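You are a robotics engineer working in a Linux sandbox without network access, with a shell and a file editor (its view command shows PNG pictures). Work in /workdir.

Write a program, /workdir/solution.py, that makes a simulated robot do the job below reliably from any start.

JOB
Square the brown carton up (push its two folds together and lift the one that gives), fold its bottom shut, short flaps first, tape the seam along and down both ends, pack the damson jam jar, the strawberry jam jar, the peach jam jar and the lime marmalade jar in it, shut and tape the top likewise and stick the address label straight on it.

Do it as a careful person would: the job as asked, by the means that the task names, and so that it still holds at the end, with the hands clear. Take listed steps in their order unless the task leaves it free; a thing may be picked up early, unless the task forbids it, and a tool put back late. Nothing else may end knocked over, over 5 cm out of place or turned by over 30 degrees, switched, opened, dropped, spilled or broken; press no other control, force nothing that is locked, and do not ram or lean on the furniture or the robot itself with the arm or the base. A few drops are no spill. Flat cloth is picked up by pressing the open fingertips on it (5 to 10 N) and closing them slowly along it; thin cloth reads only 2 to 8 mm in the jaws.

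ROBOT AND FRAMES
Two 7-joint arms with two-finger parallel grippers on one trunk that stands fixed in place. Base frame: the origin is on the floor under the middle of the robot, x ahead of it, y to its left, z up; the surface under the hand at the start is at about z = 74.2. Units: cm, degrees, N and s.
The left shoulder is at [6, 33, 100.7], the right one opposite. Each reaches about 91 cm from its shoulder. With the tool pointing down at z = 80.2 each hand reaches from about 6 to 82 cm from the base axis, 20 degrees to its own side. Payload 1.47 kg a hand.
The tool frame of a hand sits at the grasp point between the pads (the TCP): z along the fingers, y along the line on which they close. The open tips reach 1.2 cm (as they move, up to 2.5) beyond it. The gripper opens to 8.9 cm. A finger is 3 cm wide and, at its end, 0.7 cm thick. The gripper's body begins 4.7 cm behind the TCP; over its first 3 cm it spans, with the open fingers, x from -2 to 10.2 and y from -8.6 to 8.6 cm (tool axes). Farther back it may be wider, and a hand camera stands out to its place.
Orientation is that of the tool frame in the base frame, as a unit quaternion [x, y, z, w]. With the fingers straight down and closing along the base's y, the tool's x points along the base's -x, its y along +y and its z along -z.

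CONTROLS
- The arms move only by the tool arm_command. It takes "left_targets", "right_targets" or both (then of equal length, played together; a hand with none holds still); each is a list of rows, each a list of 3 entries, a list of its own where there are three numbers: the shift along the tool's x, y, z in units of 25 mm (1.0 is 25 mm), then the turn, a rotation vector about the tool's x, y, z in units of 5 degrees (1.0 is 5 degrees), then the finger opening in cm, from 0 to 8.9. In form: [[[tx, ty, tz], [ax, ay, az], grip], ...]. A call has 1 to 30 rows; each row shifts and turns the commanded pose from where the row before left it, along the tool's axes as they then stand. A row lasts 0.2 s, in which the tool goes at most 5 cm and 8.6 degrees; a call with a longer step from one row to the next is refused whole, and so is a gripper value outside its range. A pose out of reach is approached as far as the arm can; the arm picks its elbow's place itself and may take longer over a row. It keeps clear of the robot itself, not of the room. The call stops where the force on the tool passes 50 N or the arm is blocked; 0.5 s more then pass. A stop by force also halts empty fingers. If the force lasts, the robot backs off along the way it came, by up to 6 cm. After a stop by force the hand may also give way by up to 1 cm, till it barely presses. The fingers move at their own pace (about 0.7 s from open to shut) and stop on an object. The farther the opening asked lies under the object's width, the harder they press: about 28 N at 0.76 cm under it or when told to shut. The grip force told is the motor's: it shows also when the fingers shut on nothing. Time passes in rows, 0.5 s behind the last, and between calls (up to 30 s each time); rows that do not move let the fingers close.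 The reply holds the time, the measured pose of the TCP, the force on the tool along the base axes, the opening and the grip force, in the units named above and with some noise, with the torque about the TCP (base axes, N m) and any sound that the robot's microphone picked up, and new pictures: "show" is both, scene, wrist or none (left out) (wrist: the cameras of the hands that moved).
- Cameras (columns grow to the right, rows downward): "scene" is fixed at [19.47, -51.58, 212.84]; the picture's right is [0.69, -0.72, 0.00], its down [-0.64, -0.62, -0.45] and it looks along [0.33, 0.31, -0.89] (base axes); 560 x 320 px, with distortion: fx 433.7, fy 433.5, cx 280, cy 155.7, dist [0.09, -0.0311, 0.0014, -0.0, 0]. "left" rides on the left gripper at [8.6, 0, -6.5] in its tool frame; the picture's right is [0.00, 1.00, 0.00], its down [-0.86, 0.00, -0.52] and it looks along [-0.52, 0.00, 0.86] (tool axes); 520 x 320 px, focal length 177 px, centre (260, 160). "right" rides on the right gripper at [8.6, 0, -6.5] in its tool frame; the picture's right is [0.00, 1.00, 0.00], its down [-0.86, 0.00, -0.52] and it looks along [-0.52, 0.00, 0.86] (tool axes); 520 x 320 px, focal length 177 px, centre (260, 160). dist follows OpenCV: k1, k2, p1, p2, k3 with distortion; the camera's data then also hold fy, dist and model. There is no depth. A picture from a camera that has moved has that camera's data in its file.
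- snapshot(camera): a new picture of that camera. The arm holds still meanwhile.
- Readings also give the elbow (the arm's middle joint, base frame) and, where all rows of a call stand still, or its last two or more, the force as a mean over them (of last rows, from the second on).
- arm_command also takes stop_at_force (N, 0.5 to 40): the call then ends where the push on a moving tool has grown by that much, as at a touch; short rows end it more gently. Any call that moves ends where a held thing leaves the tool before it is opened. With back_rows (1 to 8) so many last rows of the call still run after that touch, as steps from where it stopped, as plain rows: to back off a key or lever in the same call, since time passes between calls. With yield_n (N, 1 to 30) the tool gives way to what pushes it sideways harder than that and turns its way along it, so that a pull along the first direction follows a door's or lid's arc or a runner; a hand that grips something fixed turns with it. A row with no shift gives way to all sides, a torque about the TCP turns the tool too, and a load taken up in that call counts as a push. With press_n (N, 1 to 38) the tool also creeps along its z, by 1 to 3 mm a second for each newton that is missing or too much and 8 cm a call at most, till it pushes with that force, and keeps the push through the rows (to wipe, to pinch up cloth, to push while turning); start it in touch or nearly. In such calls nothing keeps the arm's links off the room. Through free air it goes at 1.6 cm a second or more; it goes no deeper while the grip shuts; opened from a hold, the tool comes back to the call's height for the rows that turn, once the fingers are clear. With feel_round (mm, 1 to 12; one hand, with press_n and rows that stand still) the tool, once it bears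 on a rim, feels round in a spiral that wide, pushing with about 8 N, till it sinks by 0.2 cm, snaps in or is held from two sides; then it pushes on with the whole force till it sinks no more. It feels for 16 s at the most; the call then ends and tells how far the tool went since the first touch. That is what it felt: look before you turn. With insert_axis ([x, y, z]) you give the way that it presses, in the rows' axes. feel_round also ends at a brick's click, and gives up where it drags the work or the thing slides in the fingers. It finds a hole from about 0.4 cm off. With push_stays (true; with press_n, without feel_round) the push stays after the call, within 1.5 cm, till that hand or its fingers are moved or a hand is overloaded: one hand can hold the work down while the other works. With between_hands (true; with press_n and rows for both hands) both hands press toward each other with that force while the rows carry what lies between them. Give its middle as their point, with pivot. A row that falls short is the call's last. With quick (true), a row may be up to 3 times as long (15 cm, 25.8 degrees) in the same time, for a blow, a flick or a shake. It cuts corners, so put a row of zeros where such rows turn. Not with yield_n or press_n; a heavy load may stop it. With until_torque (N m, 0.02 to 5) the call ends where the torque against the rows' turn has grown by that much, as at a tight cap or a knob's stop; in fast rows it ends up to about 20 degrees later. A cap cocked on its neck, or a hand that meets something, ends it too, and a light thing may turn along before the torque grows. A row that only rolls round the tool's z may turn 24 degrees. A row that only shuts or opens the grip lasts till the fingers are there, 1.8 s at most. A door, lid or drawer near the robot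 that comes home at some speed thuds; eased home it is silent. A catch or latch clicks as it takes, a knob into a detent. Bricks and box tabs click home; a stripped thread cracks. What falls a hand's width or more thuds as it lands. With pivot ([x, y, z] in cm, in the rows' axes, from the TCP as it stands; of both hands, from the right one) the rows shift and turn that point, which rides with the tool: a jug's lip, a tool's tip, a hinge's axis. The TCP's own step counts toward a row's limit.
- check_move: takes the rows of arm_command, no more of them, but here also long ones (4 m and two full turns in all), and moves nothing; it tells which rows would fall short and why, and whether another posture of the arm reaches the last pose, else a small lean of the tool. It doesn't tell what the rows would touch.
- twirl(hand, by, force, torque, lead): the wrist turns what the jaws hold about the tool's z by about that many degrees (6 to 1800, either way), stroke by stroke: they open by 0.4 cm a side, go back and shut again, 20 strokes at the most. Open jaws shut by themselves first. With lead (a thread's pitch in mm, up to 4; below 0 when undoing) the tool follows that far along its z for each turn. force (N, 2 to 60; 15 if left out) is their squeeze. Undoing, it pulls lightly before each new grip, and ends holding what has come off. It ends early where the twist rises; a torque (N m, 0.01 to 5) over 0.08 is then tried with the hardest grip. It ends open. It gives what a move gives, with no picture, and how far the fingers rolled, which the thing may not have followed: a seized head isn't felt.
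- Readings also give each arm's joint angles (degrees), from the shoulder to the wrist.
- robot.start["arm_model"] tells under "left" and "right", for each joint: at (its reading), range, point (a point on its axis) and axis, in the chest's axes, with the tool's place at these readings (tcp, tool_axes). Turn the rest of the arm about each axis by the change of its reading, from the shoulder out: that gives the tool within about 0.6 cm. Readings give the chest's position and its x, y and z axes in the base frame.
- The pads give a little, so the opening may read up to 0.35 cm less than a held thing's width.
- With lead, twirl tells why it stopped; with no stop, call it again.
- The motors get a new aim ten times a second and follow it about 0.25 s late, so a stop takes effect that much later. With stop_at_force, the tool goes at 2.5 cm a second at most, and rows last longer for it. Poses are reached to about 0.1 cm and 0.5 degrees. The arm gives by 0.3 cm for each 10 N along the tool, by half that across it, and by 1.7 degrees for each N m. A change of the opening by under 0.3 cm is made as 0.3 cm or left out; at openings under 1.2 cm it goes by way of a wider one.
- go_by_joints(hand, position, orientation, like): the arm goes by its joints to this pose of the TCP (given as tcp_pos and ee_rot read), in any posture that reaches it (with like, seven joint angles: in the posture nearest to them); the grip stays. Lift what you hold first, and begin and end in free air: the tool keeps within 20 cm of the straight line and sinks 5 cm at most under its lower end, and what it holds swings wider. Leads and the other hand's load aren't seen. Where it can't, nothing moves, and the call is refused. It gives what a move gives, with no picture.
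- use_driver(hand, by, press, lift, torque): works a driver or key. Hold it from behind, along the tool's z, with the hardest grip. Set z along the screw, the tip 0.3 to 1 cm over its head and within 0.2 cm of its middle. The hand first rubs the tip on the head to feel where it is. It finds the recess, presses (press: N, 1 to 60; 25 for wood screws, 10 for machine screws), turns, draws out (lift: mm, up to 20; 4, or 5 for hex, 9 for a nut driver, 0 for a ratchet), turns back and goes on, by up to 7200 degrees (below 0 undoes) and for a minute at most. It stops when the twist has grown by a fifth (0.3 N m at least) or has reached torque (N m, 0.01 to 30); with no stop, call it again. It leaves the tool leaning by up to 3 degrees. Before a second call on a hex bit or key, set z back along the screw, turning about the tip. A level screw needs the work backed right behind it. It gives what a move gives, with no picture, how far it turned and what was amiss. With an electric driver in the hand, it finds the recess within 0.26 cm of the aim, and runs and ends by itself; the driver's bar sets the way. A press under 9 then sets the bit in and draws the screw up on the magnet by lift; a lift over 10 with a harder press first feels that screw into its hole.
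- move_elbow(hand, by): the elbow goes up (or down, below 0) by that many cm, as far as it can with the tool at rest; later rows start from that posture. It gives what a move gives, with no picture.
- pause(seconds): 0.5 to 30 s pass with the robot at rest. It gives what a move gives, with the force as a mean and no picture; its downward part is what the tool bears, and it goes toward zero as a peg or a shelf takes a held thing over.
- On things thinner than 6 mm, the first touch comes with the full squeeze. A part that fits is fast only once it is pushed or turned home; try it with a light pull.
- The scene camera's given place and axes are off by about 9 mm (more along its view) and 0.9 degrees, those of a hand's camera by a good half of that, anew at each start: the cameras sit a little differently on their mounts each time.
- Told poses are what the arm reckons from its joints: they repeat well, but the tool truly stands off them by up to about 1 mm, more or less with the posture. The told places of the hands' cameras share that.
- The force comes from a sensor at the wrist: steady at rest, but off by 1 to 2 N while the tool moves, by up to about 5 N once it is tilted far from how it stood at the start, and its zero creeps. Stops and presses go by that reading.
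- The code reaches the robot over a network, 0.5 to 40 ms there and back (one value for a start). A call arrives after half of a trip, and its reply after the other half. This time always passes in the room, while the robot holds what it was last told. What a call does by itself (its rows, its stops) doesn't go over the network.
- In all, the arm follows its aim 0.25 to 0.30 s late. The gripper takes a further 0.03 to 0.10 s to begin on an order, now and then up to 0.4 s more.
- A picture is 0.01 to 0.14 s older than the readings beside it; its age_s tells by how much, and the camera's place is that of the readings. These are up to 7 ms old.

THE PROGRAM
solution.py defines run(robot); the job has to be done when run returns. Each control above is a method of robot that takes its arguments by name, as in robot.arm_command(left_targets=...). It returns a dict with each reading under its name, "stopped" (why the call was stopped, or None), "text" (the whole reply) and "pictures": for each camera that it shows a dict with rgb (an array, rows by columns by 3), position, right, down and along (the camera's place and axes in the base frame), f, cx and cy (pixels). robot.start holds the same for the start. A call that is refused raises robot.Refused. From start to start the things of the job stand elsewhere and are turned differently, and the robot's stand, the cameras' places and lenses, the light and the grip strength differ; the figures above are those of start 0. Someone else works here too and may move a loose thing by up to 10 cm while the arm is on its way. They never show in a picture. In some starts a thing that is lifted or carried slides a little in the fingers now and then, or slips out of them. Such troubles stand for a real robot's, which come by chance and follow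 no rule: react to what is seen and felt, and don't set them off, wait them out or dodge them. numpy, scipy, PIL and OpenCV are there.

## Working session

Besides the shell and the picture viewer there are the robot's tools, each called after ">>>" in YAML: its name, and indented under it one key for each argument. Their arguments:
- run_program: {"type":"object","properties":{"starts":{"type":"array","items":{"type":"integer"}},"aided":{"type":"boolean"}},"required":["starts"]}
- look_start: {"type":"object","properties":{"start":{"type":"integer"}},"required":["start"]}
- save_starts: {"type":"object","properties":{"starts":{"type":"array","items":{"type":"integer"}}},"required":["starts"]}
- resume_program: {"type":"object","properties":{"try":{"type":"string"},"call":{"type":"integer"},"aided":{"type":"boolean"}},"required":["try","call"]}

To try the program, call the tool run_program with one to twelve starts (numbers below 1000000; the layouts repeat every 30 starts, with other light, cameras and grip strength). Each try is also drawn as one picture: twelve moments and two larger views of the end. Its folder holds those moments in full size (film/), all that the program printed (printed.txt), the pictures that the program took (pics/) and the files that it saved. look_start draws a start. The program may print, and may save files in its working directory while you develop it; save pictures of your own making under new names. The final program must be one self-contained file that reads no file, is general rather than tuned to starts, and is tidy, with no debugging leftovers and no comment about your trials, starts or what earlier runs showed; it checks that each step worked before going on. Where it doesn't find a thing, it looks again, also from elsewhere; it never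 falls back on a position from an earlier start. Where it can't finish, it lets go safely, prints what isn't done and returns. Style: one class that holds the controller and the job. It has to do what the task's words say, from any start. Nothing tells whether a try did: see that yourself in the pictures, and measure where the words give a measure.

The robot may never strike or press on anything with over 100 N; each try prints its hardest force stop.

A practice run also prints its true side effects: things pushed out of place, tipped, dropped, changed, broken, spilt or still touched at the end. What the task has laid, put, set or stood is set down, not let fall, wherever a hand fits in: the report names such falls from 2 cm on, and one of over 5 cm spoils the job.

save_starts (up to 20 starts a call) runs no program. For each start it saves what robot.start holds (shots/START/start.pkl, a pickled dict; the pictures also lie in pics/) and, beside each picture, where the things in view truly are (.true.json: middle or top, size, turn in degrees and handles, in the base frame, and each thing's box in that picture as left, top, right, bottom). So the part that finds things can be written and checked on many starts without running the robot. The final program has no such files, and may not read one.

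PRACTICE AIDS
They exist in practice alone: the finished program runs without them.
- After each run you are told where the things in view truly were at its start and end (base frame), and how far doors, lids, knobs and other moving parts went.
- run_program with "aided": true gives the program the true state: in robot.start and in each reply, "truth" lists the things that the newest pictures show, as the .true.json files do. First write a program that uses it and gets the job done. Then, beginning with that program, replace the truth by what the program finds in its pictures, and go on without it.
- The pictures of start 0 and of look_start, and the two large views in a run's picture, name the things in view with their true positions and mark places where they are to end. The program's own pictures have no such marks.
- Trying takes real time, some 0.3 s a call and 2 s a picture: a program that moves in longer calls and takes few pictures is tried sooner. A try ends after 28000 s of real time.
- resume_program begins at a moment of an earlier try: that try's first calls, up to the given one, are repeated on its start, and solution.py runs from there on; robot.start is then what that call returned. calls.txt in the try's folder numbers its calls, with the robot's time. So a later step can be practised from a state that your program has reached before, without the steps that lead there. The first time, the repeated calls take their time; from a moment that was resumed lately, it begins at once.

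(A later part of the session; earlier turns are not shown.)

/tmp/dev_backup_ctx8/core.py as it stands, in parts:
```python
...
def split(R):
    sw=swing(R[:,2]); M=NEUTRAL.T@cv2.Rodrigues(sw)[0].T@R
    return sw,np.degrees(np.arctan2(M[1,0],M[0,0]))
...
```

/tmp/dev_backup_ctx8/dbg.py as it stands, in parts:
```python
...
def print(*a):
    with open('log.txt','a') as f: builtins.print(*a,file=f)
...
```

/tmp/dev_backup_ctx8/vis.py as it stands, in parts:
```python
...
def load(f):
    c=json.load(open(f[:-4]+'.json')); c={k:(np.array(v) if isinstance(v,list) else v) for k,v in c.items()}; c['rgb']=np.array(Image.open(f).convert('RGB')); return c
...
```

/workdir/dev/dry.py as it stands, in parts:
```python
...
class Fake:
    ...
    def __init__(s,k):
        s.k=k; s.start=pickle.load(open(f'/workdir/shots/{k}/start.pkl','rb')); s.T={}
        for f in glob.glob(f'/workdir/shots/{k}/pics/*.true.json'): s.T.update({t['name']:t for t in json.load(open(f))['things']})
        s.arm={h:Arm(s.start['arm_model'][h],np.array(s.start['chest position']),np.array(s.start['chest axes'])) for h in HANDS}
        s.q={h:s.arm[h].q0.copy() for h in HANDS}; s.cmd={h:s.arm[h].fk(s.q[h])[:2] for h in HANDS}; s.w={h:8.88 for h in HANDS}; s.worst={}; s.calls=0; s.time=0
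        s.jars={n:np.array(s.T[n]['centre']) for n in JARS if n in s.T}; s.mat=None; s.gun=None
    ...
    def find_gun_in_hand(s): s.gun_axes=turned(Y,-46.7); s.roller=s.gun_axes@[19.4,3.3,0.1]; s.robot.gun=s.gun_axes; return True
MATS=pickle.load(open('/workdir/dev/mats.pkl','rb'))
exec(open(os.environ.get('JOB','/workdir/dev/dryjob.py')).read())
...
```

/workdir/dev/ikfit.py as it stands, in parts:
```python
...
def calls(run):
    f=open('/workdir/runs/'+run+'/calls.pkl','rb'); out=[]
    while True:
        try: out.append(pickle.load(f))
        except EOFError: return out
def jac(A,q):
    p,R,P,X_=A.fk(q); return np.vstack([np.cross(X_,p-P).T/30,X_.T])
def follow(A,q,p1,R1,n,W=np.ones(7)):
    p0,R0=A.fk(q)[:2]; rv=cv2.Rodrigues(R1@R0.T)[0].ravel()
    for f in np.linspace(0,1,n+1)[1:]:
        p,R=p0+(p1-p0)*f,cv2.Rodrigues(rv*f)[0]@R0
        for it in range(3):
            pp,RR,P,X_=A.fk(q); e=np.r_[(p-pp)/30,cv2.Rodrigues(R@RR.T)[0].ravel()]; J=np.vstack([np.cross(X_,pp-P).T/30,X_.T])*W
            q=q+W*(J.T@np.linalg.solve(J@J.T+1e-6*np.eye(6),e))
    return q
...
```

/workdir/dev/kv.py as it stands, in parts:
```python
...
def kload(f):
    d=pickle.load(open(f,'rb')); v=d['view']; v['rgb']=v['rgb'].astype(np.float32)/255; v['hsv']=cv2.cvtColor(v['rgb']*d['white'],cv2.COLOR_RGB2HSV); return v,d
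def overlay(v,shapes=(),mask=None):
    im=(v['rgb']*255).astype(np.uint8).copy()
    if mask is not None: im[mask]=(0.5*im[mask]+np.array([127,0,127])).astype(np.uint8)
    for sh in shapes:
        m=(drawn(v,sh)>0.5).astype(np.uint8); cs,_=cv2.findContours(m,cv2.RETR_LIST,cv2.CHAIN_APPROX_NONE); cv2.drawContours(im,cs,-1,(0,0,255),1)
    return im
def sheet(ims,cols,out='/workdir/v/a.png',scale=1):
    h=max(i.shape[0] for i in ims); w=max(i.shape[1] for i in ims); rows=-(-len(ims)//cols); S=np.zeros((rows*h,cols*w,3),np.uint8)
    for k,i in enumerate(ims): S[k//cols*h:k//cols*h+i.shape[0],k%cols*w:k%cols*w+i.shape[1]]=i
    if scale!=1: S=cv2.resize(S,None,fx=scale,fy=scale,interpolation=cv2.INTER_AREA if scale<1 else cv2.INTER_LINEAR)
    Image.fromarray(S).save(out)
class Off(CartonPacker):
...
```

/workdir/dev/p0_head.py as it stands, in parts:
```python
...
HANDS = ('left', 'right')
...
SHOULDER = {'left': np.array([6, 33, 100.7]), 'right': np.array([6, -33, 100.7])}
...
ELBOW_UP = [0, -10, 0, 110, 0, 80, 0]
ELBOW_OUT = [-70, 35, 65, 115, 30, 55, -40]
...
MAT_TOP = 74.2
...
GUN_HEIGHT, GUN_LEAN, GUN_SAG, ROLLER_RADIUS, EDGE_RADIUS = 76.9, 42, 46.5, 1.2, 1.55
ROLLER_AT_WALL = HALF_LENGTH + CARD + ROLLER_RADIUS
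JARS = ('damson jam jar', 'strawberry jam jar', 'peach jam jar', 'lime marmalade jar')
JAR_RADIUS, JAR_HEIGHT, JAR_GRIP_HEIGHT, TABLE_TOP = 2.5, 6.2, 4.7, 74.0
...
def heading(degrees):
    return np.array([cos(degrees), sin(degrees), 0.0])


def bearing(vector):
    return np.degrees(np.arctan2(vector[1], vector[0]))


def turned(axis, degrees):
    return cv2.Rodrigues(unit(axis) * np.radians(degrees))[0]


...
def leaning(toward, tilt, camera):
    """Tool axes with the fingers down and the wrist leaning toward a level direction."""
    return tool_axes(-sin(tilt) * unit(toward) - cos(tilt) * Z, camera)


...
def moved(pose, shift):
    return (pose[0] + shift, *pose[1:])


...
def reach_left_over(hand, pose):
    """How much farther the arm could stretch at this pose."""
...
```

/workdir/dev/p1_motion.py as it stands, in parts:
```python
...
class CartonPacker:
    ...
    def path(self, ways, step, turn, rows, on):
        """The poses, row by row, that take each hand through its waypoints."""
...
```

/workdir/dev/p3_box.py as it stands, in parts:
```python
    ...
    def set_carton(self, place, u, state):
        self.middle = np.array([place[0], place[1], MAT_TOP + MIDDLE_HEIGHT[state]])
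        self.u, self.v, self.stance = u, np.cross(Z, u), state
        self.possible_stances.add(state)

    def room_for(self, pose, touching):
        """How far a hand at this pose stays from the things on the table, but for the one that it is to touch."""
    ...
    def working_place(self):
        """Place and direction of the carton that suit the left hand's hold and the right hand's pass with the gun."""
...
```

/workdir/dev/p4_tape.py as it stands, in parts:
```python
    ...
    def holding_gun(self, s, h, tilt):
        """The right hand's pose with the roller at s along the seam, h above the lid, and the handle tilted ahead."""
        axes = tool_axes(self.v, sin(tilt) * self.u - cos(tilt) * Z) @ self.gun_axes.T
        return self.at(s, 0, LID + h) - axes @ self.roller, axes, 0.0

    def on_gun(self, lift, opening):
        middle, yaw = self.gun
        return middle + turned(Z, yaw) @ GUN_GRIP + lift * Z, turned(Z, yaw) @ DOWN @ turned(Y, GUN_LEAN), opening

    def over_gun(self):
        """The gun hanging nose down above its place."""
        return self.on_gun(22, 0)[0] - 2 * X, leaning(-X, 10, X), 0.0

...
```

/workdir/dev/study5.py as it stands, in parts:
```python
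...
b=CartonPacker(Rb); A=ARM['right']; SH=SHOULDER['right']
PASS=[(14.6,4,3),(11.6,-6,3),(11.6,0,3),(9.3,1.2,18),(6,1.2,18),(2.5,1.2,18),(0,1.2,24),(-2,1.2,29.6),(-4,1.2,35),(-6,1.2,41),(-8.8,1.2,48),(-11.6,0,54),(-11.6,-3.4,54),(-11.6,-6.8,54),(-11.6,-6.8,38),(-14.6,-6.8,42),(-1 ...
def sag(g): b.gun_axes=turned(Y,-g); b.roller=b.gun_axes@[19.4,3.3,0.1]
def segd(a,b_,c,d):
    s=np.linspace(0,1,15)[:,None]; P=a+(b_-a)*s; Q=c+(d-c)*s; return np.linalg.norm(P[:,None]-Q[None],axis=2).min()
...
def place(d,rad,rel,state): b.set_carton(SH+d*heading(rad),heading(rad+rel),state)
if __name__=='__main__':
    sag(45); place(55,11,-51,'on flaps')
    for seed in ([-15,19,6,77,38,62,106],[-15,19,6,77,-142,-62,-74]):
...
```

```bash
cd /workdir && cat > dev/study6.py <<'P'
exec(open('/workdir/dev/study5.py').read().split("if __name__=='__main__':\n    sag")[0])
import json
MATS=pickle.load(open('/workdir/dev/mats.pkl','rb'))
def nearest(pose,like):
    q,e=A.ik(*pose[:2],np.radians(like),iters=200)
    for k in range(25):
        n=np.linalg.svd(jac(A,q))[2][-1]; q,e=A.ik(*pose[:2],q+0.5*n*(n@(np.radians(like)-q)))
    return q
def along(q,poses,rec):
    p,R=A.fk(q)[:2]; b.aim['right']=(p,R,0)
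    for pose in b.path({'right':poses},3,6,1,True)['right'][1:]:
        q=follow(A,q,*pose[:2],1); rec.append((q,reach_left_over('right',pose)))
    return q
def metrics(rec):
    Q=np.degrees([r[0] for r in rec]); P_=np.array([A.fk(r[0])[2] for r in rec])
    lim=np.minimum(Q-np.degrees(A.lo),np.degrees(A.hi)-Q).min(0); lim[3]=99
    beyond=abs(P_[:,3]-[-18,0,100])-[8.5,9,60]
    return dict(lim=lim.min(),J=lim.argmin()+1,J4=Q[:,3].max(),reach=min(r[1] for r in rec),wrist=np.linalg.norm(P_[:,4]-SH,axis=1).min(),beam=min(segd(P[3],P[4],SH,np.array([0,0,100.7])) for P in P_[::2]),mast=np.linalg.norm(np.maximum(beyond,0),axis=1).min(),low=P_[:,3,2].min())
def show(m): return 'lim %d(J%d) J4 %d reach %.0f wrist %.0f beam %.0f mast %.0f low %d'%tuple(m[k] for k in('lim','J','J4','reach','wrist','beam','mast','low'))
def js(q): return str(np.degrees(q).round().astype(int).tolist()).replace(' ','')
def layout(k):
    T={}
    for f in glob.glob(f'/workdir/shots/{k}/pics/*.true.json'): T.update({t['name']:t for t in json.load(open(f))['things']})
    b.mat=np.r_[MATS[k],MAT_TOP]; b.jars={n:np.array(T[n]['centre']) for n in JARS if n in T}; b.gun=np.array([b.mat[0]+1.5,b.mat[1]-33,GUN_HEIGHT]),6
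if __name__=='__main__':
    sag(45)
    for k in (0,1,5,6,9,10,19,20,13):
        layout(k); place_,u=b.working_place(); b.set_carton(place_,turned(Z,3)@u,'on flaps')
        q=nearest(b.over_gun(),ELBOW_OUT); r0=[]; qg=along(q,[b.on_gun(8,0),b.on_gun(0,0)],r0); q=along(qg,[b.on_gun(5,0),b.over_gun()],r0)
        r1=[]; q1=along(q,[b.holding_gun(ROLLER_AT_WALL+8,12,35),b.holding_gun(*PASS[0])],r1)
        r2=[]; q2=along(q1,[b.holding_gun(*p) for p in PASS[1:]],r2)
        r3=[]; q3=along(q2,[b.holding_gun(ROLLER_AT_WALL+8,12,35),b.over_gun(),b.on_gun(7,0),b.on_gun(0,0)],r3)
        print(k,b.mat[:2],'d %.0f'%np.linalg.norm((b.middle-SH)[:2]),'over',js(q),'gun',js(qg),show(metrics(r0)))
        print('    start',js(q1),show(metrics(r1))); print('    end',js(q2),show(metrics(r2))); print('    back',js(q3),show(metrics(r3)))
P
python3 dev/study6.py
```

```text
0 [ 61.1 -18. ] d 55 over [-62,6,40,110,0,56,-22] gun [-78,46,55,135,17,-18,-68] lim 72(J2) J4 137 reach 18 wrist 35 beam 27 mast 36 low 118
    start [-42,28,51,78,16,56,117] lim 58(J7) J4 110 reach 7 wrist 47 beam 30 mast 29 low 125
    end [-24,-67,45,138,64,44,102] lim 37(J2) J4 155 reach 9 wrist 27 beam 3 mast 9 low 106
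    back [-80,48,60,134,32,-19,-83] lim 53(J2) J4 136 reach 16 wrist 36 beam 21 mast 10 low 117
1 [ 56.1 -23. ] d 55 over [-65,1,34,114,5,56,-34] gun [-93,51,68,131,65,-15,-122] lim 52(J7) J4 134 reach 19 wrist 37 beam 28 mast 34 low 117
    start [-46,28,51,78,16,56,116] lim 58(J7) J4 114 reach 7 wrist 46 beam 30 mast 28 low 125
    end [-28,-67,45,138,63,44,102] lim 37(J2) J4 155 reach 9 wrist 27 beam 3 mast 7 low 106
    back [-77,35,50,125,100,3,-146] lim 28(J7) J4 136 reach 16 wrist 36 beam 21 mast 9 low 117
5 [ 56.1 -28. ] d 55 over [-72,8,38,108,1,58,-35] gun [-93,47,58,130,31,-5,-92] lim 71(J2) J4 131 reach 17 wrist 38 beam 28 mast 37 low 118
    start [-50,29,55,79,14,55,118] lim 57(J7) J4 110 reach 8 wrist 47 beam 30 mast 28 low 125
    end [-31,-70,45,138,66,47,101] lim 33(J2) J4 155 reach 9 wrist 26 beam 2 mast 6 low 104
    back [-92,46,58,129,40,-4,-99] lim 50(J2) J4 136 reach 16 wrist 36 beam 20 mast 7 low 116
6 [ 61.1 -13. ] d 55 over [-54,2,36,114,2,55,-19] gun [-75,47,59,139,27,-25,-72] lim 69(J6) J4 140 reach 19 wrist 34 beam 26 mast 33 low 118
    start [-37,27,48,78,18,56,116] lim 59(J7) J4 113 reach 7 wrist 46 beam 30 mast 28 low 125
    end [-19,-66,45,138,62,42,103] lim 40(J2) J4 155 reach 9 wrist 27 beam 4 mast 11 low 108
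    back [-81,62,73,133,53,-34,-107] lim 54(J2) J4 136 reach 16 wrist 36 beam 22 mast 12 low 112
9 [ 61.1 -33. ] d 55 over [-66,24,35,89,-9,63,-31] gun [-86,52,49,116,3,2,-66] lim 65(J2) J4 117 reach 10 wrist 44 beam 30 mast 44 low 115
    start [-50,24,47,80,21,56,114] lim 61(J7) J4 106 reach 8 wrist 49 beam 30 mast 29 low 125
    end [-30,-67,44,139,61,43,104] lim 39(J2) J4 156 reach 10 wrist 26 beam 4 mast 7 low 107
    back [-85,51,49,116,7,2,-70] lim 53(J2) J4 138 reach 10 wrist 35 beam 20 mast 8 low 116
10 [ 66.1 -13. ] d 56 over [-57,14,45,102,-9,58,-10] gun [-56,41,36,130,-8,-20,-32] lim 75(J6) J4 132 reach 15 wrist 38 beam 28 mast 39 low 119
    start [-39,28,50,77,16,56,117] lim 58(J7) J4 106 reach 7 wrist 49 beam 30 mast 30 low 124
    end [-22,-66,45,137,62,42,102] lim 39(J2) J4 154 reach 9 wrist 27 beam 4 mast 10 low 107
    back [-56,41,36,130,-9,-20,-31] lim 54(J2) J4 136 reach 15 wrist 36 beam 21 mast 11 low 118
19 [ 76.1 -18. ] d 63 over [-38,38,31,67,-17,70,-9] gun [-50,53,32,103,-20,-5,-23] lim 64(J2) J4 105 reach 5 wrist 49 beam 30 mast 48 low 114
    start [-19,47,27,40,16,68,121] lim 54(J7) J4 86 reach 1 wrist 55 beam 30 mast 38 low 117
    end [-25,-40,49,130,45,23,111] lim 57(J7) J4 151 reach 2 wrist 29 beam 16 mast 14 low 119
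    back [-53,55,33,100,-42,-3,-3] lim 62(J2) J4 128 reach 5 wrist 40 beam 26 mast 15 low 113
20 [ 71.1 -33. ] d 58 over [-47,43,27,57,-14,74,-25] gun [-69,60,43,95,-7,8,-51] lim 58(J2) J4 97 reach 3 wrist 52 beam 30 mast 51 low 112
    start [-35,30,30,67,24,60,114] lim 60(J7) J4 98 reach 4 wrist 51 beam 30 mast 34 low 119
    end [-24,-50,43,137,46,28,112] lim 56(J6) J4 156 reach 7 wrist 26 beam 15 mast 13 low 121
    back [-68,59,42,96,-3,8,-55] lim 59(J2) J4 135 reach 3 wrist 36 beam 24 mast 13 low 112
13 [ 71.1 -23. ] d 59 over [-48,31,33,78,-14,66,-15] gun [-63,52,39,110,-13,-5,-37] lim 65(J2) J4 112 reach 7 wrist 46 beam 30 mast 47 low 115
    start [-31,33,34,65,20,60,116] lim 58(J7) J4 96 reach 4 wrist 52 beam 30 mast 35 low 123
    end [-15,-46,41,137,38,24,117] lim 54(J6) J4 157 reach 6 wrist 25 beam 15 mast 15 low 123
    back [-61,51,41,110,12,-5,-59] lim 61(J7) J4 135 reach 7 wrist 36 beam 25 mast 16 low 116
```

```bash
cd /workdir && cat > /tmp/s7.py <<'P'
exec(open('/workdir/dev/study6.py').read().split("if __name__=='__main__':\n    sag(45)\n    for k")[0])
for run in ('066_start62','066_start88','066_start68'):
  for c in calls(run):
    if c['name']=='go_by_joints' and c['kw']['hand']=='right' and c['kw']['like']!=ELBOW_UP:
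        pose=np.array(c['kw']['position']),Rotation.from_quat(c['kw']['orientation']).as_matrix(); like=c['kw']['like']
        print(c['n'],like,'real',js(np.radians(c['after']['right_joint angles'])),'seed',js(A.ik(*pose,np.radians(like),iters=300)[0]),'nearest',js(nearest(pose,like)))
P
python3 /tmp/s7.py
```

```text
51 [-75, 65, 70, 130, 0, -5, -75] real [-109,68,101,119,6,41,-61] seed [-109,67,101,119,9,41,-63] nearest [-109,68,101,119,7,41,-62]
106 [-70, 35, 65, 115, 30, 55, -40] real [-53,17,32,97,-6,59,-20] seed [-64,20,45,96,-12,60,-16] nearest [-63,20,45,96,-12,60,-17]
114 [0, 0, 0, 102, 32, 30, 96] real [-10,-3,10,106,33,29,94] seed [0,-3,0,106,32,29,95] nearest [0,-3,0,106,32,29,95]
168 [-70, 35, 65, 115, 30, 55, -40] real [-52,17,31,97,-6,60,-20] seed [-64,20,45,96,-12,60,-16] nearest [-63,20,45,96,-12,60,-17]
59 [-75, 65, 70, 130, 0, -5, -75] real [-97,69,93,92,4,55,-63] seed [-97,67,91,92,7,55,-65] nearest [-97,66,91,92,9,55,-66]
117 [-70, 35, 65, 115, 30, 55, -40] real [-39,41,10,57,-1,74,-32] seed [-51,44,34,57,-19,75,-24] nearest [-49,44,30,57,-16,75,-26]
127 [0, 0, 0, 102, 32, 30, 96] real [-3,5,-4,96,22,31,104] seed [-3,5,-3,96,21,31,105] nearest [-2,5,-4,96,21,31,105]
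193 [0, 0, 0, 102, 32, 30, 96] real [-1,4,-6,97,27,31,100] seed [-3,4,-3,97,26,31,101] nearest [-3,4,-4,97,26,31,101]
196 [-70, 35, 65, 115, 30, 55, -40] real [-39,40,10,59,-1,73,-32] seed [-52,44,34,58,-19,75,-24] nearest [-50,43,30,58,-16,74,-25]
201 [-70, 35, 65, 115, 30, 55, -40] real [-39,40,9,58,-1,73,-32] seed [-52,44,34,58,-19,75,-24] nearest [-50,43,30,58,-16,74,-25]
207 [-70, 35, 65, 115, 30, 55, -40] real [-39,41,10,58,-1,74,-32] seed [-52,44,34,58,-19,75,-24] nearest [-50,43,30,58,-16,74,-25]
213 [-70, 35, 65, 115, 30, 55, -40] real [-39,40,10,58,-1,73,-32] seed [-52,44,34,58,-19,75,-24] nearest [-50,43,30,58,-16,74,-25]
257 [-75, 65, 70, 130, 0, -5, -75] real [-53,57,46,43,40,94,-75] seed [-61,70,84,46,5,88,-64] nearest [-61,69,81,46,8,88,-65]
272 [-75, 65, 70, 130, 0, -5, -75] real [-103,69,97,105,5,51,-63] seed [-103,67,96,105,8,52,-65] nearest [-103,67,96,105,8,52,-65]
285 [-75, 65, 70, 130, 0, -5, -75] real [-98,67,97,109,6,41,-61] seed [-99,65,96,109,8,41,-63] nearest [-99,65,97,109,8,41,-63]
51 [-75, 65, 70, 130, 0, -5, -75] real [-110,70,99,111,5,51,-63] seed [-110,67,98,111,8,52,-65] nearest [-110,68,99,111,8,52,-64]
105 [-70, 35, 65, 115, 30, 55, -40] real [-55,15,27,99,-2,59,-29] seed [-72,18,47,98,-10,60,-23] nearest [-70,18,45,98,-9,60,-24]
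113 [0, 0, 0, 102, 32, 30, 96] real [-8,-3,9,105,30,29,96] seed [1,-3,1,105,29,29,98] nearest [1,-3,1,105,29,29,98]
169 [0, 0, 0, 102, 32, 30, 96] real [-3,-3,5,105,31,30,96] seed [1,-3,1,105,31,30,96] nearest [1,-3,1,105,31,30,96]
170 [-70, 35, 65, 115, 30, 55, -40] real [-53,14,24,99,-1,60,-29] seed [-72,18,47,99,-10,60,-23] nearest [-71,18,45,99,-9,60,-24]
208 [-75, 65, 70, 130, 0, -5, -75] real [-106,68,100,104,6,59,-62] seed [-107,66,99,104,9,60,-64] nearest [-107,67,100,104,8,60,-63]
223 [-75, 65, 70, 130, 0, -5, -75] real [-120,71,103,119,5,53,-62] seed [-121,69,103,119,8,53,-64] nearest [-120,71,103,119,6,53,-63]
```

```bash
cd /workdir && cat > /tmp/s8.py <<'P'
exec(open('/workdir/dev/study6.py').read().split("if __name__=='__main__':\n    sag(45)\n    for k")[0])
def at_j3(pose,j3,like):
    q=A.ik(*pose[:2],np.radians(like),iters=200)[0]
    for k in range(100):
        d=np.radians(j3)-q[2]
        if abs(d)<0.005: break
        n=np.linalg.svd(jac(A,q))[2][-1]; q=A.ik(*pose[:2],q+n*np.clip(d/n[2],-0.1,0.1))[0]
    return q
sag(45)
for k in (1,6,9,19,20):
  for j3 in (-10,5,20):
        layout(k); place_,u=b.working_place(); b.set_carton(place_,turned(Z,3)@u,'on flaps')
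        q=at_j3(b.over_gun(),j3,ELBOW_OUT); r0=[]; qg=along(q,[b.on_gun(8,0),b.on_gun(0,0)],r0); q=along(qg,[b.on_gun(5,0),b.over_gun()],r0)
        r1=[]; q1=along(q,[b.holding_gun(ROLLER_AT_WALL+8,12,35),b.holding_gun(*PASS[0])],r1)
        r2=[]; q2=along(q1,[b.holding_gun(*p) for p in PASS[1:]],r2)
        r3=[]; q3=along(q2,[b.holding_gun(ROLLER_AT_WALL+8,12,35),b.over_gun(),b.on_gun(7,0),b.on_gun(0,0)],r3)
        print(k,j3,'gun',js(qg),'lim %d'%metrics(r0)['lim'],'| start',js(q1),'|',show(metrics(r2)),'| back',js(q3),'lim %d'%metrics(r3)['lim'])
P
python3 /tmp/s8.py
```

```text
1 -10 gun [-28,24,-4,128,104,27,-135] lim 39 | start [-12,21,4,76,41,63,105] | lim 46(J7) J4 164 reach 9 wrist 22 beam 9 mast 14 low 120 | back [-31,24,-1,128,104,26,-136] lim 39
1 5 gun [-42,24,11,127,103,22,-137] lim 37 | start [-24,21,20,77,34,60,108] | lim 58(J2) J4 161 reach 9 wrist 24 beam 10 mast 16 low 119 | back [-42,24,10,127,103,22,-137] lim 37
1 20 gun [-57,26,26,127,102,16,-140] lim 35 | start [-35,23,35,77,27,58,111] | lim 50(J2) J4 155 reach 9 wrist 26 beam 7 mast 9 low 113 | back [-53,26,23,127,102,17,-139] lim 35
6 -10 gun [-15,24,-1,126,122,18,-140] lim 34 | start [-5,21,4,76,41,63,105] | lim 46(J7) J4 164 reach 9 wrist 22 beam 8 mast 16 low 120 | back [-22,25,6,125,123,16,-143] lim 31
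6 5 gun [-29,25,12,124,124,14,-146] lim 28 | start [-17,22,20,76,34,60,108] | lim 58(J2) J4 161 reach 9 wrist 24 beam 8 mast 17 low 119 | back [-33,26,17,124,125,12,-149] lim 26
6 20 gun [-41,27,25,123,128,9,-154] lim 20 | start [-23,23,29,77,30,59,110] | lim 56(J2) J4 159 reach 9 wrist 24 beam 9 mast 17 low 118 | back [-37,27,21,123,127,11,-151] lim 23
9 -10 gun [-51,37,14,108,77,22,-118] lim 57 | start [-14,19,-1,78,43,63,103] | lim 42(J7) J4 165 reach 10 wrist 21 beam 9 mast 13 low 119 | back [-54,38,18,109,75,20,-117] lim 56
9 5 gun [-66,41,32,110,63,13,-111] lim 63 | start [-24,19,12,79,38,61,105] | lim 54(J7) J4 163 reach 10 wrist 22 beam 10 mast 14 low 118 | back [-65,40,31,110,65,14,-112] lim 62
9 20 gun [-78,47,45,113,39,5,-95] lim 71 | start [-34,20,25,79,33,59,108] | lim 54(J2) J4 161 reach 10 wrist 24 beam 11 mast 13 low 117 | back [-72,43,39,111,54,9,-106] lim 61
19 -10 gun [-41,50,31,99,50,-2,-83] lim 68 | start [-2,46,-16,37,51,76,112] | lim 9(J7) J4 155 reach 2 wrist 26 beam 15 mast 9 low 119 | back [-40,49,31,99,51,-2,-84] lim 30
19 5 gun [-46,51,34,103,23,-5,-61] lim 66 | start [-7,45,-2,38,40,73,114] | lim 25(J7) J4 155 reach 2 wrist 27 beam 15 mast 11 low 120 | back [-46,51,34,103,20,-5,-58] lim 42
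19 20 gun [-48,52,33,104,-1,-5,-40] lim 65 | start [-14,45,14,39,27,70,117] | lim 44(J7) J4 153 reach 2 wrist 28 beam 15 mast 13 low 120 | back [-49,53,33,103,-14,-5,-28] lim 56
20 -10 gun [-48,50,20,91,54,16,-94] lim 68 | start [-8,28,-12,65,48,68,105] | lim 29(J7) J4 162 reach 7 wrist 23 beam 12 mast 10 low 123 | back [-51,51,24,92,48,14,-91] lim 46
20 5 gun [-59,53,33,94,32,10,-80] lim 64 | start [-17,28,3,66,40,65,108] | lim 44(J7) J4 160 reach 7 wrist 24 beam 13 mast 12 low 123 | back [-61,54,35,94,26,9,-76] lim 55
20 20 gun [-66,57,40,95,8,8,-63] lim 60 | start [-28,29,19,67,31,62,111] | lim 58(J7) J4 157 reach 7 wrist 25 beam 14 mast 13 low 122 | back [-67,58,40,96,4,8,-60] lim 60
```

```bash
cd /workdir && for r in 066_start68 066_start62 066_start65 065_start61; do echo $r; grep -E "^[0-9]+ (short ready|short over|short released|shorts held|pinched|far flap|near held|over|hold|shut|anchored) " runs/$r/log.txt | sed -E 's/ R\[.*//; s/ F\[[^]]*\]//' | head -24 | cut -c1-100 | tr '\n' ';'; echo; done
```

```text
066_start68
44 over L[-24.1,-0.1,23.8] w0.0 [-30,38,73,104,-8,34,32];66 pinched L[-63.7,-17.8,23.8] w0.0 [-3,-29,-1,119,0,90,-4];72 short ready L[-13.4,-0.0,9.0] w0.0 [21,12,24,120,-35,10,35];73 short over L[-5.7,0.1,4.6] w0.0 [29,29,15,102,-43,11,40];76 short released L[-16.4,8.0,17.1] w0.0 [0,-2,39,123,6,18,-6];81 shorts held L[-13.2,7.1,13.0] w4.0 [-13,18,63,131,35,-26,-42];83 pinched L[-6.9,7.1,9.5] w0.3 [5,31,48,117,38,-28,-51];84 far flap L[-7.0,3.1,7.5] w0.3 [47,45,20,100,56,-61,-98];88 near held L[-7.1,3.2,7.4] w0.3 [47,45,19,100,57,-62,-99];92 over L[-4.9,0.0,10.8] w8.9 [28,40,40,76,111,-33,-123];93 hold L[-4.9,-0.2,6.4] w3.6 [34,36,28,87,104,-24,-108];98 shut L[-4.9,-0.2,6.0] w3.6 [39,34,22,91,97,-20,-98];140 anchored L[-0.1,5.8,5.4] w0.0 [1,77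,84,54,128,-35,-133];238 pinched L[-66.0,-15.6,30.4] w0.0 [-4,-29,0,119,0,89,-4];246 pinched L[-4.0,7.3,9.5] w0.3 [30,32,9,102,-15,6,9];262 over carton L[-54.6,28.9,30.4] w3.0 [-8,-29,2,119,0,90,-6];276 over carton L[-54.3,28.8,30.4] w3.0 [-8,-29,2,119,0,90,-6];
066_start62
44 over L[-24.1,0.1,23.6] w0.0 [-29,34,64,99,6,43,17];66 pinched L[-60.1,-17.9,23.7] w0.0 [-8,-29,2,119,1,90,-6];72 short ready L[-13.3,0.1,8.8] w0.0 [19,14,26,117,-39,11,37];73 short over L[-5.7,0.0,4.6] w0.0 [27,31,19,100,-45,12,40];76 short released L[-16.4,8.1,17.1] w0.0 [-6,0,45,121,5,18,-6];81 shorts held L[-13.2,7.1,13.0] w4.0 [27,10,13,134,2,-24,-4];83 pinched L[-7.0,7.2,9.6] w0.4 [33,23,9,120,7,-23,-9];84 far flap L[-7.0,3.0,7.4] w0.4 [95,52,-41,105,67,-32,-71];88 near held L[-7.1,3.2,7.4] w0.4 [95,52,-41,104,69,-31,-72];92 over L[-4.9,-0.0,10.8] w8.9 [90,37,-47,99,73,10,-47];93 hold L[-5.0,-0.2,6.3] w3.6 [86,37,-38,99,85,5,-60];99 shut L[-5.0,-0.2,5.9] w3.6 [84,37,-36,99,91,3,-67];143 anchored L[-0.1,5.9,5.5] w0.0 [57,40,-30,89,105,43,-35];
066_start65
56 over L[-24.0,0.0,23.7] w0.0 [-30,36,72,104,-1,37,26];78 pinched L[-62.0,-23.2,23.7] w0.0 [-3,-29,-1,119,0,90,-4];84 short ready L[-13.4,0.0,9.0] w0.0 [23,13,21,118,-32,9,30];85 short over L[-5.8,0.0,4.4] w0.0 [31,30,14,100,-37,10,33];88 short released L[-16.4,7.9,17.1] w0.0 [0,0,39,120,5,18,-8];107 shorts held L[-13.2,6.8,12.8] w4.0 [-12,24,70,126,50,-31,-62];109 pinched L[-7.1,7.0,9.4] w0.4 [2,36,56,113,48,-33,-68];110 far flap L[-7.1,3.0,7.5] w0.4 [40,49,31,98,53,-66,-104];114 near held L[-7.1,3.1,7.4] w0.4 [40,49,31,97,53,-66,-104];118 over L[-5.0,-0.1,10.7] w8.9 [23,46,52,75,101,-38,-121];119 hold L[-4.9,-0.1,6.3] w3.6 [24,42,45,87,91,-31,-105];125 shut L[-5.0,-0.1,5.9] w3.6 [25,41,44,90,86,-30,-97];167 anchored L[-0.0,5.9,5.5] w0.0 [7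,82,93,43,122,-42,-137];
065_start61
38 over L[-24.1,0.1,23.6] w0.0 [-40,28,73,110,12,41,18];60 pinched L[-59.8,-19.2,23.7] w0.0 [-8,-29,2,119,1,90,-6];66 short ready L[-13.4,-0.1,9.0] w0.0 [17,12,26,120,-38,10,36];67 short over L[-5.7,0.0,4.5] w0.0 [26,30,18,102,-45,11,39];70 short released L[-14.4,6.0,17.0] w0.0 [-2,2,43,118,-4,19,2];73 shorts held L[-13.1,7.2,13.2] w4.0 [30,10,8,133,-1,-23,0];75 pinched L[-7.0,7.1,9.4] w0.4 [32,24,7,120,0,-24,-3];76 far flap L[-7.0,3.0,7.5] w0.4 [103,59,-55,109,59,-23,-54];80 near held L[-7.0,3.4,7.3] w0.4 [103,61,-55,109,60,-23,-54];84 over L[-4.9,0.0,10.7] w8.9 [78,31,-32,101,56,3,-38];85 hold L[-4.9,-0.3,6.3] w3.6 [66,31,-15,102,64,-4,-50];91 shut L[-5.0,-0.2,5.9] w3.6 [61,31,-8,100,71,-7,-59];135 anchored L[-0.0,5.8,5.5] w0.0 [41,35,-8,92,99,33,-39];240 pinched L[-59.1,-17.1,30.4] w0.0 [-8,-29,2,118,1,90,-6];248 pinched L[-4.0,7.3,9.5] w0.4 [26,30,11,103,-25,6,19];264 over carton L[-53.6,29.3,30.3] w3.0 [-8,-29,2,119,1,90,-6];278 over carton L[-53.3,29.1,30.3] w3.0 [-8,-29,2,119,1,90,-6];292 over carton L[-53.8,29.5,30.3] w3.0 [-8,-29,2,119,1,90,-6];306 over carton L[-53.8,29.3,30.4] w3.0 [-8,-29,2,119,1,90,-6];314 short ready L[-13.4,-0.1,8.9] w0.0 [27,18,14,119,-64,4,62];315 short over L[-5.6,0.1,5.2] w0.0 [30,35,12,101,-61,6,58];318 short released L[-15.0,6.0,17.7] w0.0 [-6,6,45,126,-19,9,16];321 shorts held L[-13.2,11.2,12.1] w4.0 [-28,41,60,133,-14,-29,-1];323 pinched L[-7.0,9.2,9.0] w0.4 [-13,49,51,120,-9,-29,-4];
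```

```bash
cd /workdir && awk '$1>=137 && $1<=191' runs/066_start65/log.txt | grep -E "roll|TROUBLE|anch|half|down near" | sed -E 's/ LF.*\]//' | cut -c1-150
```

```text
144 roll 12.6 -6.0 3 0 f=3.0,-0.5 at [11.8,-5.9] aim [11.7,-5.9] F[2.3,-0.8,-5.2]
145 roll 11.8 -6.0 3 0 f=5.3,0.0 at [11.5,-5.8] aim [10.8,-5.9] F[4.5,-1.1,-4.7]
146 roll 11.5 -4.5 3 0 f=5.9,-0.3 at [11.4,-4.4] aim [10.6,-4.4] F[5.2,-0.8,-5.0] rip
147 roll 11.4 -3.0 3 0 f=6.3,-0.4 at [11.4,-2.9] aim [10.5,-2.9] F[5.5,-1.0,-5.1] rip
148 roll 11.4 -1.5 3 0 f=6.2,-0.7 at [11.3,-1.4] aim [10.4,-1.4] F[5.4,-0.3,-5.4] rip
149 roll 11.3 -0.2 3 0 f=4.1,1.0 at [11.3,0.0] aim [10.8,-0.1] F[3.4,-0.4,-3.7]
150 roll 11.2 0.3 6 18 f=3.4,2.3 at [11.0,0.5] aim [10.8,0.3] F[2.6,-0.8,-2.4] rip
151 roll 11.0 0.8 9 36 f=3.1,1.2 at [10.8,0.8] aim [10.6,0.7] F[2.3,-0.9,-3.5]
152 roll 10.7 1.1 12 54 f=2.4,3.1 at [10.4,1.1] aim [10.4,1.0] F[1.7,-1.5,-1.6]
153 roll 10.2 1.3 15 72 f=0.7,4.9 at [9.8,1.3] aim [10.1,1.2] F[-0.0,-0.6,0.2]
154 roll 9.8 1.4 18 90 f=0.7,3.7 at [9.5,1.4] aim [9.7,1.2] F[-0.0,-0.3,-1.0]
155 roll 9.3 1.4 18 90 f=1.4,7.2 at [9.2,1.4] aim [9.2,0.9] F[0.7,-0.8,2.5]
156 roll 8.0 1.4 18 90 f=1.6,7.6 at [7.9,1.4] aim [7.9,0.9] F[0.8,-0.5,2.9] rip
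157 roll 6.3 1.4 18 90 f=1.3,7.5 at [6.2,1.4] aim [6.2,0.9] F[0.6,-0.7,2.8] rip
158 roll 4.4 1.4 18 90 f=1.3,7.3 at [4.4,1.4] aim [4.3,0.9] F[0.6,-0.5,2.6] rip
159 roll 2.5 1.4 18 90 f=1.3,7.4 at [2.5,1.4] aim [2.4,0.9] F[0.5,-0.6,2.7] rip
159 half way L[-5.1,-0.2,5.9] F[0.9,0.1,18.5] w3.6 [25,41,44,91,84,-30,-95] R[0.0,0.9,24.4] F[0.5,-0.6,2.7] w2.2 [0,-16,5,128,48,30,93] roller[2.5,-0.
167 anchored L[-0.0,5.9,5.5] F[-1.6,-0.1,21.3] w0.0 [7,82,93,43,122,-42,-137] R[-0.1,0.9,24.4] F[0.1,-0.2,2.8] w2.2 [0,-16,5,128,49,30,93] roller[2.4,
168 roll -0.3 1.4 24 90 f=1.1,7.4 at [-0.4,1.3] aim [-0.5,0.9] F[0.4,-0.5,2.7] rip, rip
169 roll -2.3 1.3 29 90 f=1.3,7.5 at [-2.6,1.3] aim [-2.6,0.8] F[0.6,-0.5,2.8] rip
170 roll -4.3 1.3 35 90 f=-0.2,9.3 at [-4.6,1.3] aim [-4.6,0.7] F[-0.9,-0.9,4.6] rip
171 roll -6.3 1.3 40 90 f=1.0,8.2 at [-6.5,1.2] aim [-6.7,0.6] F[0.2,-0.9,3.5] rip
172 roll -7.8 1.2 45 90 f=2.0,8.0 at [-8.0,1.2] aim [-8.2,0.5] F[1.2,-0.5,3.3] rip
173 roll -9.1 1.2 48 90 f=1.9,7.9 at [-9.3,1.2] aim [-9.5,0.5] F[1.2,-0.6,3.2] rip
175 roll -10.3 1.2 48 90 f=-0.6,2.9 at [-10.8,1.0] aim [-10.5,0.9] F[-1.4,-1.0,-1.8]
176 roll -10.8 1.1 49 108 f=1.0,0.6 at [-11.0,1.0] aim [-10.8,0.9] F[0.3,-0.7,-4.1]
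177 roll -11.2 0.9 50 126 f=0.9,0.6 at [-11.4,0.9] aim [-11.2,0.7] F[0.2,-0.5,-4.1]
178 roll -11.6 0.5 51 144 f=1.4,0.8 at [-11.5,0.7] aim [-11.4,0.5] F[0.6,-1.2,-3.9]
179 roll -11.8 0.1 52 162 f=1.2,0.7 at [-11.8,0.3] aim [-11.5,0.2] F[0.5,-0.9,-4.0]
180 roll -11.9 -0.4 54 180 f=1.2,1.0 at [-11.7,-0.0] aim [-11.5,-0.2] F[0.5,-1.0,-3.7]
182 roll -11.7 -0.9 54 180 f=-2.5,1.1 at [-11.6,-0.4] aim [-11.1,-0.6] F[-3.3,-0.8,-3.6] rip
183 roll -11.6 -0.9 54 180 f=-2.9,1.2 at [-11.6,-0.5] aim [-11.0,-0.6] F[-3.6,-0.6,-3.5]
184 roll -11.6 -2.4 54 180 f=-3.0,1.2 at [-11.6,-2.0] aim [-11.0,-2.1] F[-3.8,-1.0,-3.5] rip
185 roll -11.6 -3.9 54 180 f=-2.9,1.1 at [-11.5,-3.6] aim [-10.9,-3.6] F[-3.7,-0.5,-3.6]
186 roll -11.5 -5.4 54 180 f=-1.7,0.4 at [-11.5,-5.1] aim [-10.9,-5.1] F[-2.4,-0.7,-4.3]
187 roll -11.5 -5.4 54 180 f=-2.4,0.5 at [-11.5,-5.2] aim [-10.8,-5.1] F[-3.1,-0.7,-4.2]
188 roll -11.5 -5.4 54 180 f=-2.4,0.5 at [-11.5,-5.2] aim [-10.8,-5.1] F[-3.2,-0.6,-4.2]
189 roll -11.5 -5.4 54 180 f=-2.4,0.4 at [-11.5,-5.2] aim [-10.8,-5.1] F[-3.1,-0.7,-4.3]
190 roll -11.5 -5.4 54 180 f=-2.3,0.5 at [-11.5,-5.2] aim [-10.8,-5.1] F[-3.0,-0.8,-4.2]
190 TROUBLE the roller does not bear on the carton L[-0.0,5.9,5.5] F[-0.1,0.0,21.4] w0.0 [7,82,93,43,122,-42,-137] R[-23.8,0.9,13.3] F[-3.0,-0.8,-4.2]
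191 TROUBLE a hand could not reach its place L[-0.1,5.9,9.1] F[-0.2,0.6,1.1] w0.0 [15,81,105,28,112,-52,-140] R[-23.5,0.9,13.4] F[0.5,-0.5,-4.0] w2.2 
```

```bash
cd /workdir && cat > /tmp/j1.py <<'P'
exec(open('/workdir/dev/kv.py').read())
def state(run,n):
    f=open(f'/workdir/runs/{run}/states.pkl','rb')
    while True:
        k,d=pickle.load(f)
        if k==n: o=Off(); o.__dict__.update(d); return o
for run,n,name in (('066_start72',279,JARS[1]),('066_start68',283,JARS[2]),('066_start63',332,JARS[3]),('066_start64',340,JARS[2])):
    o=state(run,n); print(run,'mat',o.mat,'carton',o.middle,bearing(o.u),o.leans[1],'label',o.label,o.jars)
    if name not in o.jars: continue
    place=o.jars[name]
    for hand in HANDS:
        ahead=bearing(place-SHOULDER[hand])
        for tilt in (0,22,35):
            row=[]
            for turn in range(-90,91,30):
                pose = place + (JAR_GRIP_HEIGHT - JAR_HEIGHT / 2) * Z, leaning(-heading(ahead + turn), tilt, heading(ahead + turn)), 7.2
                row.append('%5.1f/%4.1f'%(min(reach_left_over(hand, pose), reach_left_over(hand, moved(pose, 12 * Z))),o.room_for(pose,name)))
            print('  ',hand,tilt,*row)
P
python3 /tmp/j1.py; grep -E "fit |jar|TROUBLE" runs/066_start72/log.txt | awk '$1>=255 && $1<=281' | cut -c1-120
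```

```text
066_start72 mat [ 66.1  -17.99  74.2 ] carton [ 59.67 -19.8   79.16] -38.67540132539931 [  0. -33. -28.] label (array([74.11, 12.57, 81.5 ]), np.float64(6.887597257958978)) {'strawberry jam jar': array([78.99,  7.85, 77.1 ]), 'peach jam jar': array([66.01, 25.79, 77.1 ]), 'lime marmalade jar': array([58.42, 15.34, 77.1 ])}
   left 0  -6.2/-3.4  -6.2/-3.0  -6.2/-5.0  -6.2/-6.0  -6.2/-5.8  -6.2/-5.5  -6.2/-3.4
   left 22  -6.5/-3.6  -1.6/-2.7   1.9/-3.1   3.2/-3.3   1.9/-3.0  -1.6/-4.1  -6.5/-4.1
   left 35  -6.8/-4.0   0.6/-2.5   5.9/-1.7   7.8/-3.0   5.9/-3.0   0.6/-3.8  -6.8/-3.8
   right 0 -12.6/-3.8 -12.6/-6.0 -12.6/-5.1 -12.6/-6.0 -12.6/-4.0 -12.6/-2.8 -12.6/-2.7
   right 22 -12.8/-2.4  -8.0/-3.5  -4.5/-3.0  -3.2/-4.1  -4.5/-4.1  -8.0/-3.4 -12.8/-3.7
   right 35 -13.1/-1.4  -5.7/-2.9  -0.5/-3.0   1.4/-3.8  -0.5/-3.8  -5.7/-3.7 -13.1/-4.2
066_start68 mat [ 60.97 -27.86  74.2 ] carton [ 59.82 -22.    79.16] -40.93293374356768 [  0. -33. -28.] label (array([69.15,  2.35, 81.5 ]), np.float64(1.0610695646360637)) {'peach jam jar': array([76.61, 12.44, 77.1 ]), 'lime marmalade jar': array([58.49, 16.27, 77.1 ])}
   left 0  -2.7/-5.7  -2.7/-5.8  -2.7/-7.9  -2.7/-8.7  -2.7/-8.6  -2.7/-8.1  -2.7/-5.7
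   left 22  -2.9/-6.3   1.9/-5.3   5.5/-6.0   6.8/-6.0   5.5/-5.9   1.9/-6.1  -2.9/-5.3
   left 35  -3.3/-6.6   4.1/-5.1   9.5/-4.5  11.4/-3.9   9.5/-3.8   4.1/-4.5  -3.3/-5.0
   right 0 -12.9/-6.9 -12.9/-8.8 -12.9/-8.0 -12.9/-8.6 -12.9/-6.3 -12.9/-5.6 -12.9/-5.3
   right 22 -13.1/-5.4  -8.3/-6.3  -4.8/-5.2  -3.5/-6.3  -4.8/-5.0  -8.3/-5.7 -13.1/-6.4
   right 35 -13.4/-4.2  -6.1/-4.3  -0.8/-3.0   1.0/-4.4  -0.8/-4.2  -6.1/-5.8 -13.4/-7.0
066_start63 mat [ 61.5  -22.78  74.2 ] carton [ 59.79 -21.97  79.16] -44.86402960995164 [  0. -33. -28.] label (array([68.32,  7.06, 81.5 ]), np.float64(-1.588480991661523)) {'lime marmalade jar': array([ 73.12, -18.86,  77.1 ])}
   left 0 -13.7/-6.6 -13.7/-5.8 -13.7/-6.2 -13.7/-4.8 -13.7/-4.3 -13.7/-4.8 -13.7/-3.4
   left 22 -13.9/-4.3  -9.1/-4.4  -5.6/-6.2  -4.4/-6.0  -5.6/-6.0  -9.1/-6.0 -13.9/-5.1
   left 35 -14.3/-4.0  -6.9/-3.8  -1.6/-6.5   0.2/-7.0  -1.6/-7.3  -6.9/-8.1 -14.3/-6.1
   right 0   2.2/-6.0   2.2/-5.4   2.2/-4.7   2.2/-4.5   2.2/-4.2   2.2/-4.8   2.2/-6.0
   right 22   1.9/-6.3   6.7/-7.2  10.3/-5.4  11.6/-6.0  10.3/-5.6   6.7/-6.7   1.9/-6.2
   right 35   1.5/-5.7   8.9/-7.2  14.4/-6.9  16.4/-7.0  14.4/-6.9   8.9/-7.6   1.5/-6.7
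066_start64 mat [ 61.19 -17.96  74.2 ] carton [ 58.78 -16.81  79.16] -33.92673125981799 [  0. -33. -28.] label (array([70.96, 12.9 , 81.5 ]), np.float64(-0.02216668058007017)) {'peach jam jar': array([60.97, 11.01, 77.1 ]), 'lime marmalade jar': array([67.08, 24.14, 77.1 ])}
   left 0  11.3/-0.9  11.3/-0.9  11.3/-0.6  11.3/ 0.9  11.3/ 2.0  11.3/-0.1  11.3/-0.9
   left 22  10.9/-1.0  15.8/-0.8  19.5/-0.6  20.8/ 0.5  19.5/ 1.4  15.8/-0.3  10.9/-0.7
   left 35  10.5/-1.0  18.0/-0.8  23.6/-0.8  25.7/ 0.3  23.6/ 1.1  18.0/-0.4  10.5/-0.8
   right 0   0.4/-0.6   0.4/ 0.9   0.4/ 1.9   0.4/-0.1   0.4/-0.9   0.4/-0.9   0.4/-0.6
   right 22   0.1/-0.6   5.0/ 0.5   8.6/ 1.3   9.9/-0.3   8.6/-0.8   5.0/-0.9   0.1/-0.8
   right 35  -0.3/-0.8   7.2/ 0.3  12.6/ 1.1  14.5/-0.5  12.6/-0.8   7.2/-0.9  -0.3/-0.8
265 carton fit upright [ 60.12 -19.98 -38.58  -0.59   0.08 -33.36 -27.59] 0.96
267 fit damson jam jar [54.49 24.79] 0.75
267 fit damson jam jar [54.49 24.79] 0.75
267 fit strawberry jam jar [78.99  7.85] 0.65
267 fit peach jam jar [66.01 25.79] 0.85
267 fit lime marmalade jar None 0
270 jar gripped L[-52.2,30.0,30.4] F[-0.3,0.1,0.0] w3.0 [-7,-29,1,119,0,90,-6] R[-32.3,32.4,-2.5] F[-0.1,0.1,-0.1] w5.0 
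273 jar down L[-52.2,30.0,30.4] F[-0.1,-0.2,-0.1] w3.0 [-7,-29,1,119,0,90,-6] R[-4.3,3.8,-1.3] F[0.0,-0.2,-0.4] w5.0 [-2
279 carton fit upright [ 59.67 -19.8  -38.68  -0.52   0.01 -32.68 -28.51] 0.96
279 DONE packing the damson jam jar L[-51.8,30.0,30.4] F[0.0,-0.4,0.1] w3.0 [-7,-29,1,119,0,90,-6] R[-4.8,-4.2,30.9] F[0
280 TROUBLE neither hand reaches the strawberry jam jar L[-51.8,30.0,30.4] F[0.1,0.1,0.0] w3.0 [-7,-29,1,119,0,90,-6] R[
```

```bash
cd /workdir && grep -E "fit (peach|lime)" runs/066_start68/log.txt | cut -c1-80 | tr '\n' ';'; echo; grep -E "fit lime" runs/066_start63/log.txt | cut -c1-80| tr '\n' ';'; echo; grep -E "fit peach" runs/066_start64/log.txt | cut -c1-80| tr '\n' ';'; echo; grep -E "fit straw" runs/066_start72/log.txt | cut -c1-80| tr '\n' ';'; ls runs/066_start68/k*; ls runs/066_start64/k3*
```

```text
16 fit peach jam jar [73.26 13.31] 0.8;16 fit lime marmalade jar [57.99 16.11] 0.92;16 fit peach jam jar [73.08 13.31] 0.86;16 fit lime marmalade jar [58.28 16.08] 0.86;257 fit peach jam jar [76.61 12.44] 0.95;257 fit lime marmalade jar [58.06 16.86] 0.83;271 fit peach jam jar None 0;271 fit lime marmalade jar [58.49 16.27] 0.84;
16 fit lime marmalade jar [47.22 21.45] 0.13;16 fit lime marmalade jar [47.64 20.63] 0.74;275 fit lime marmalade jar [47.35 20.62] 0.7;289 fit lime marmalade jar [ 73.12 -18.86] 0.66;306 fit lime marmalade jar [49.69 20.04] 0.47;320 fit lime marmalade jar [ 69.53 -13.04] 0.44;
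16 fit peach jam jar [60.97 10.51] 0.76;16 fit peach jam jar [61.16 10.5 ] 0.81;312 fit peach jam jar None 0;326 fit peach jam jar [60.97 11.01] 0.79;341 fit peach jam jar [61.09 10.37] 0.66;341 fit peach jam jar [61.09 10.37] 0.66;353 fit peach jam jar [64.24 14.33] 0.67;357 fit peach jam jar [63.91 14.22] 0.23;367 fit peach jam jar [64.15 14.37] 0.69;371 fit peach jam jar [63.91 14.19] 0.23;381 fit peach jam jar [64.14 14.4 ] 0.71;385 fit peach jam jar [64.   14.14] 0.21;
16 fit strawberry jam jar [55.55  6.44] 0.87;16 fit strawberry jam jar [55.76  6.4 ] 0.82;267 fit strawberry jam jar [78.99  7.85] 0.65;runs/066_start68/k000_left.pkl
runs/066_start68/k000_right.pkl
runs/066_start68/k004_right.pkl
runs/066_start68/k007_left.pkl
runs/066_start68/k008_right.pkl
runs/066_start68/k011_left.pkl
runs/066_start68/k012_right.pkl
runs/066_start68/k015_left.pkl
runs/066_start68/k016_right.pkl
runs/066_start68/k019_right.pkl
runs/066_start68/k025_right.pkl
runs/066_start68/k031_right.pkl
runs/066_start68/k049_right.pkl
runs/066_start68/k064_right.pkl
runs/066_start68/k071_right.pkl
runs/066_start68/k079_right.pkl
runs/066_start68/k101_right.pkl
runs/066_start68/k104_right.pkl
runs/066_start68/k107_right.pkl
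runs/066_start68/k112_right.pkl
runs/066_start68/k115_right.pkl
runs/066_start68/k177_right.pkl
runs/066_start68/k179_right.pkl
runs/066_start68/k182_left.pkl
runs/066_start68/k185_right.pkl
runs/066_start68/k206_right.pkl
runs/066_start68/k221_right.pkl
runs/066_start68/k236_right.pkl
runs/066_start68/k243_right.pkl
runs/066_start68/k255_right.pkl
runs/066_start68/k257_right.pkl
runs/066_start68/k269_right.pkl
runs/066_start68/k271_right.pkl
runs/066_start68/k283_right.pkl
runs/066_start68/k292_right.pkl
runs/066_start68/k301_right.pkl
runs/066_start68/k310_right.pkl
runs/066_start64/k310_right.pkl
runs/066_start64/k312_right.pkl
runs/066_start64/k324_right.pkl
runs/066_start64/k326_right.pkl
runs/066_start64/k338_right.pkl
runs/066_start64/k341_left.pkl
runs/066_start64/k351_right.pkl
runs/066_start64/k353_left.pkl
runs/066_start64/k357_left.pkl
runs/066_start64/k365_right.pkl
runs/066_start64/k367_left.pkl
runs/066_start64/k371_left.pkl
runs/066_start64/k379_right.pkl
runs/066_start64/k381_left.pkl
runs/066_start64/k385_left.pkl
```

```bash
cd /workdir && cat > /tmp/j2.py <<'P'
exec(open('/workdir/dev/kv.py').read())
ims=[]
for f,name in (('066_start68/k257_right',JARS[2]),('066_start72/k267_right',JARS[1]),('066_start64/k341_left',JARS[2]),('066_start64/k353_left',JARS[2]),('066_start64/k357_left',JARS[2]),('066_start63/k289_right',JARS[3])):
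    v,d=kload('/workdir/runs/'+f+'.pkl'); ims.append(overlay(v)); print(f,{n:np.round(t['centre'],1).tolist() for n,t in d['truth'].items() if 'jar' in n})
sheet(ims,2,scale=1.4)
P
python3 /tmp/j2.py
```

```text
066_start68/k257_right {'damson jam jar': [48.3, 15.8, 77.1], 'strawberry jam jar': [52.7, 3.6, 77.1], 'peach jam jar': [73.2, 13.3, 77.1], 'lime marmalade jar': [58.5, 16.5, 77.1]}
066_start72/k267_right {'damson jam jar': [54.4, 24.7, 77.1], 'strawberry jam jar': [55.7, 6.3, 77.1], 'peach jam jar': [66.1, 25.8, 77.1], 'lime marmalade jar': [58.2, 15.3, 77.1]}
066_start64/k341_left {'damson jam jar': [57.3, -11.8, 78.0], 'strawberry jam jar': [64.0, -17.1, 78.0], 'peach jam jar': [61.1, 10.5, 77.1], 'lime marmalade jar': [66.8, 24.0, 77.1]}
066_start64/k353_left {'damson jam jar': [57.3, -11.8, 78.0], 'strawberry jam jar': [64.0, -17.1, 78.0], 'peach jam jar': [64.9, 14.4, 77.1], 'lime marmalade jar': [66.8, 24.0, 77.1]}
066_start64/k357_left {'damson jam jar': [57.3, -11.8, 78.0], 'strawberry jam jar': [64.0, -17.1, 78.0], 'peach jam jar': [64.9, 14.4, 77.1], 'lime marmalade jar': [66.8, 24.0, 77.1]}
066_start63/k289_right {'damson jam jar': [59.3, -16.3, 78.0], 'strawberry jam jar': [56.1, 5.8, 77.1], 'peach jam jar': [57.3, 18.6, 77.1], 'lime marmalade jar': [47.4, 21.1, 77.1]}
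```

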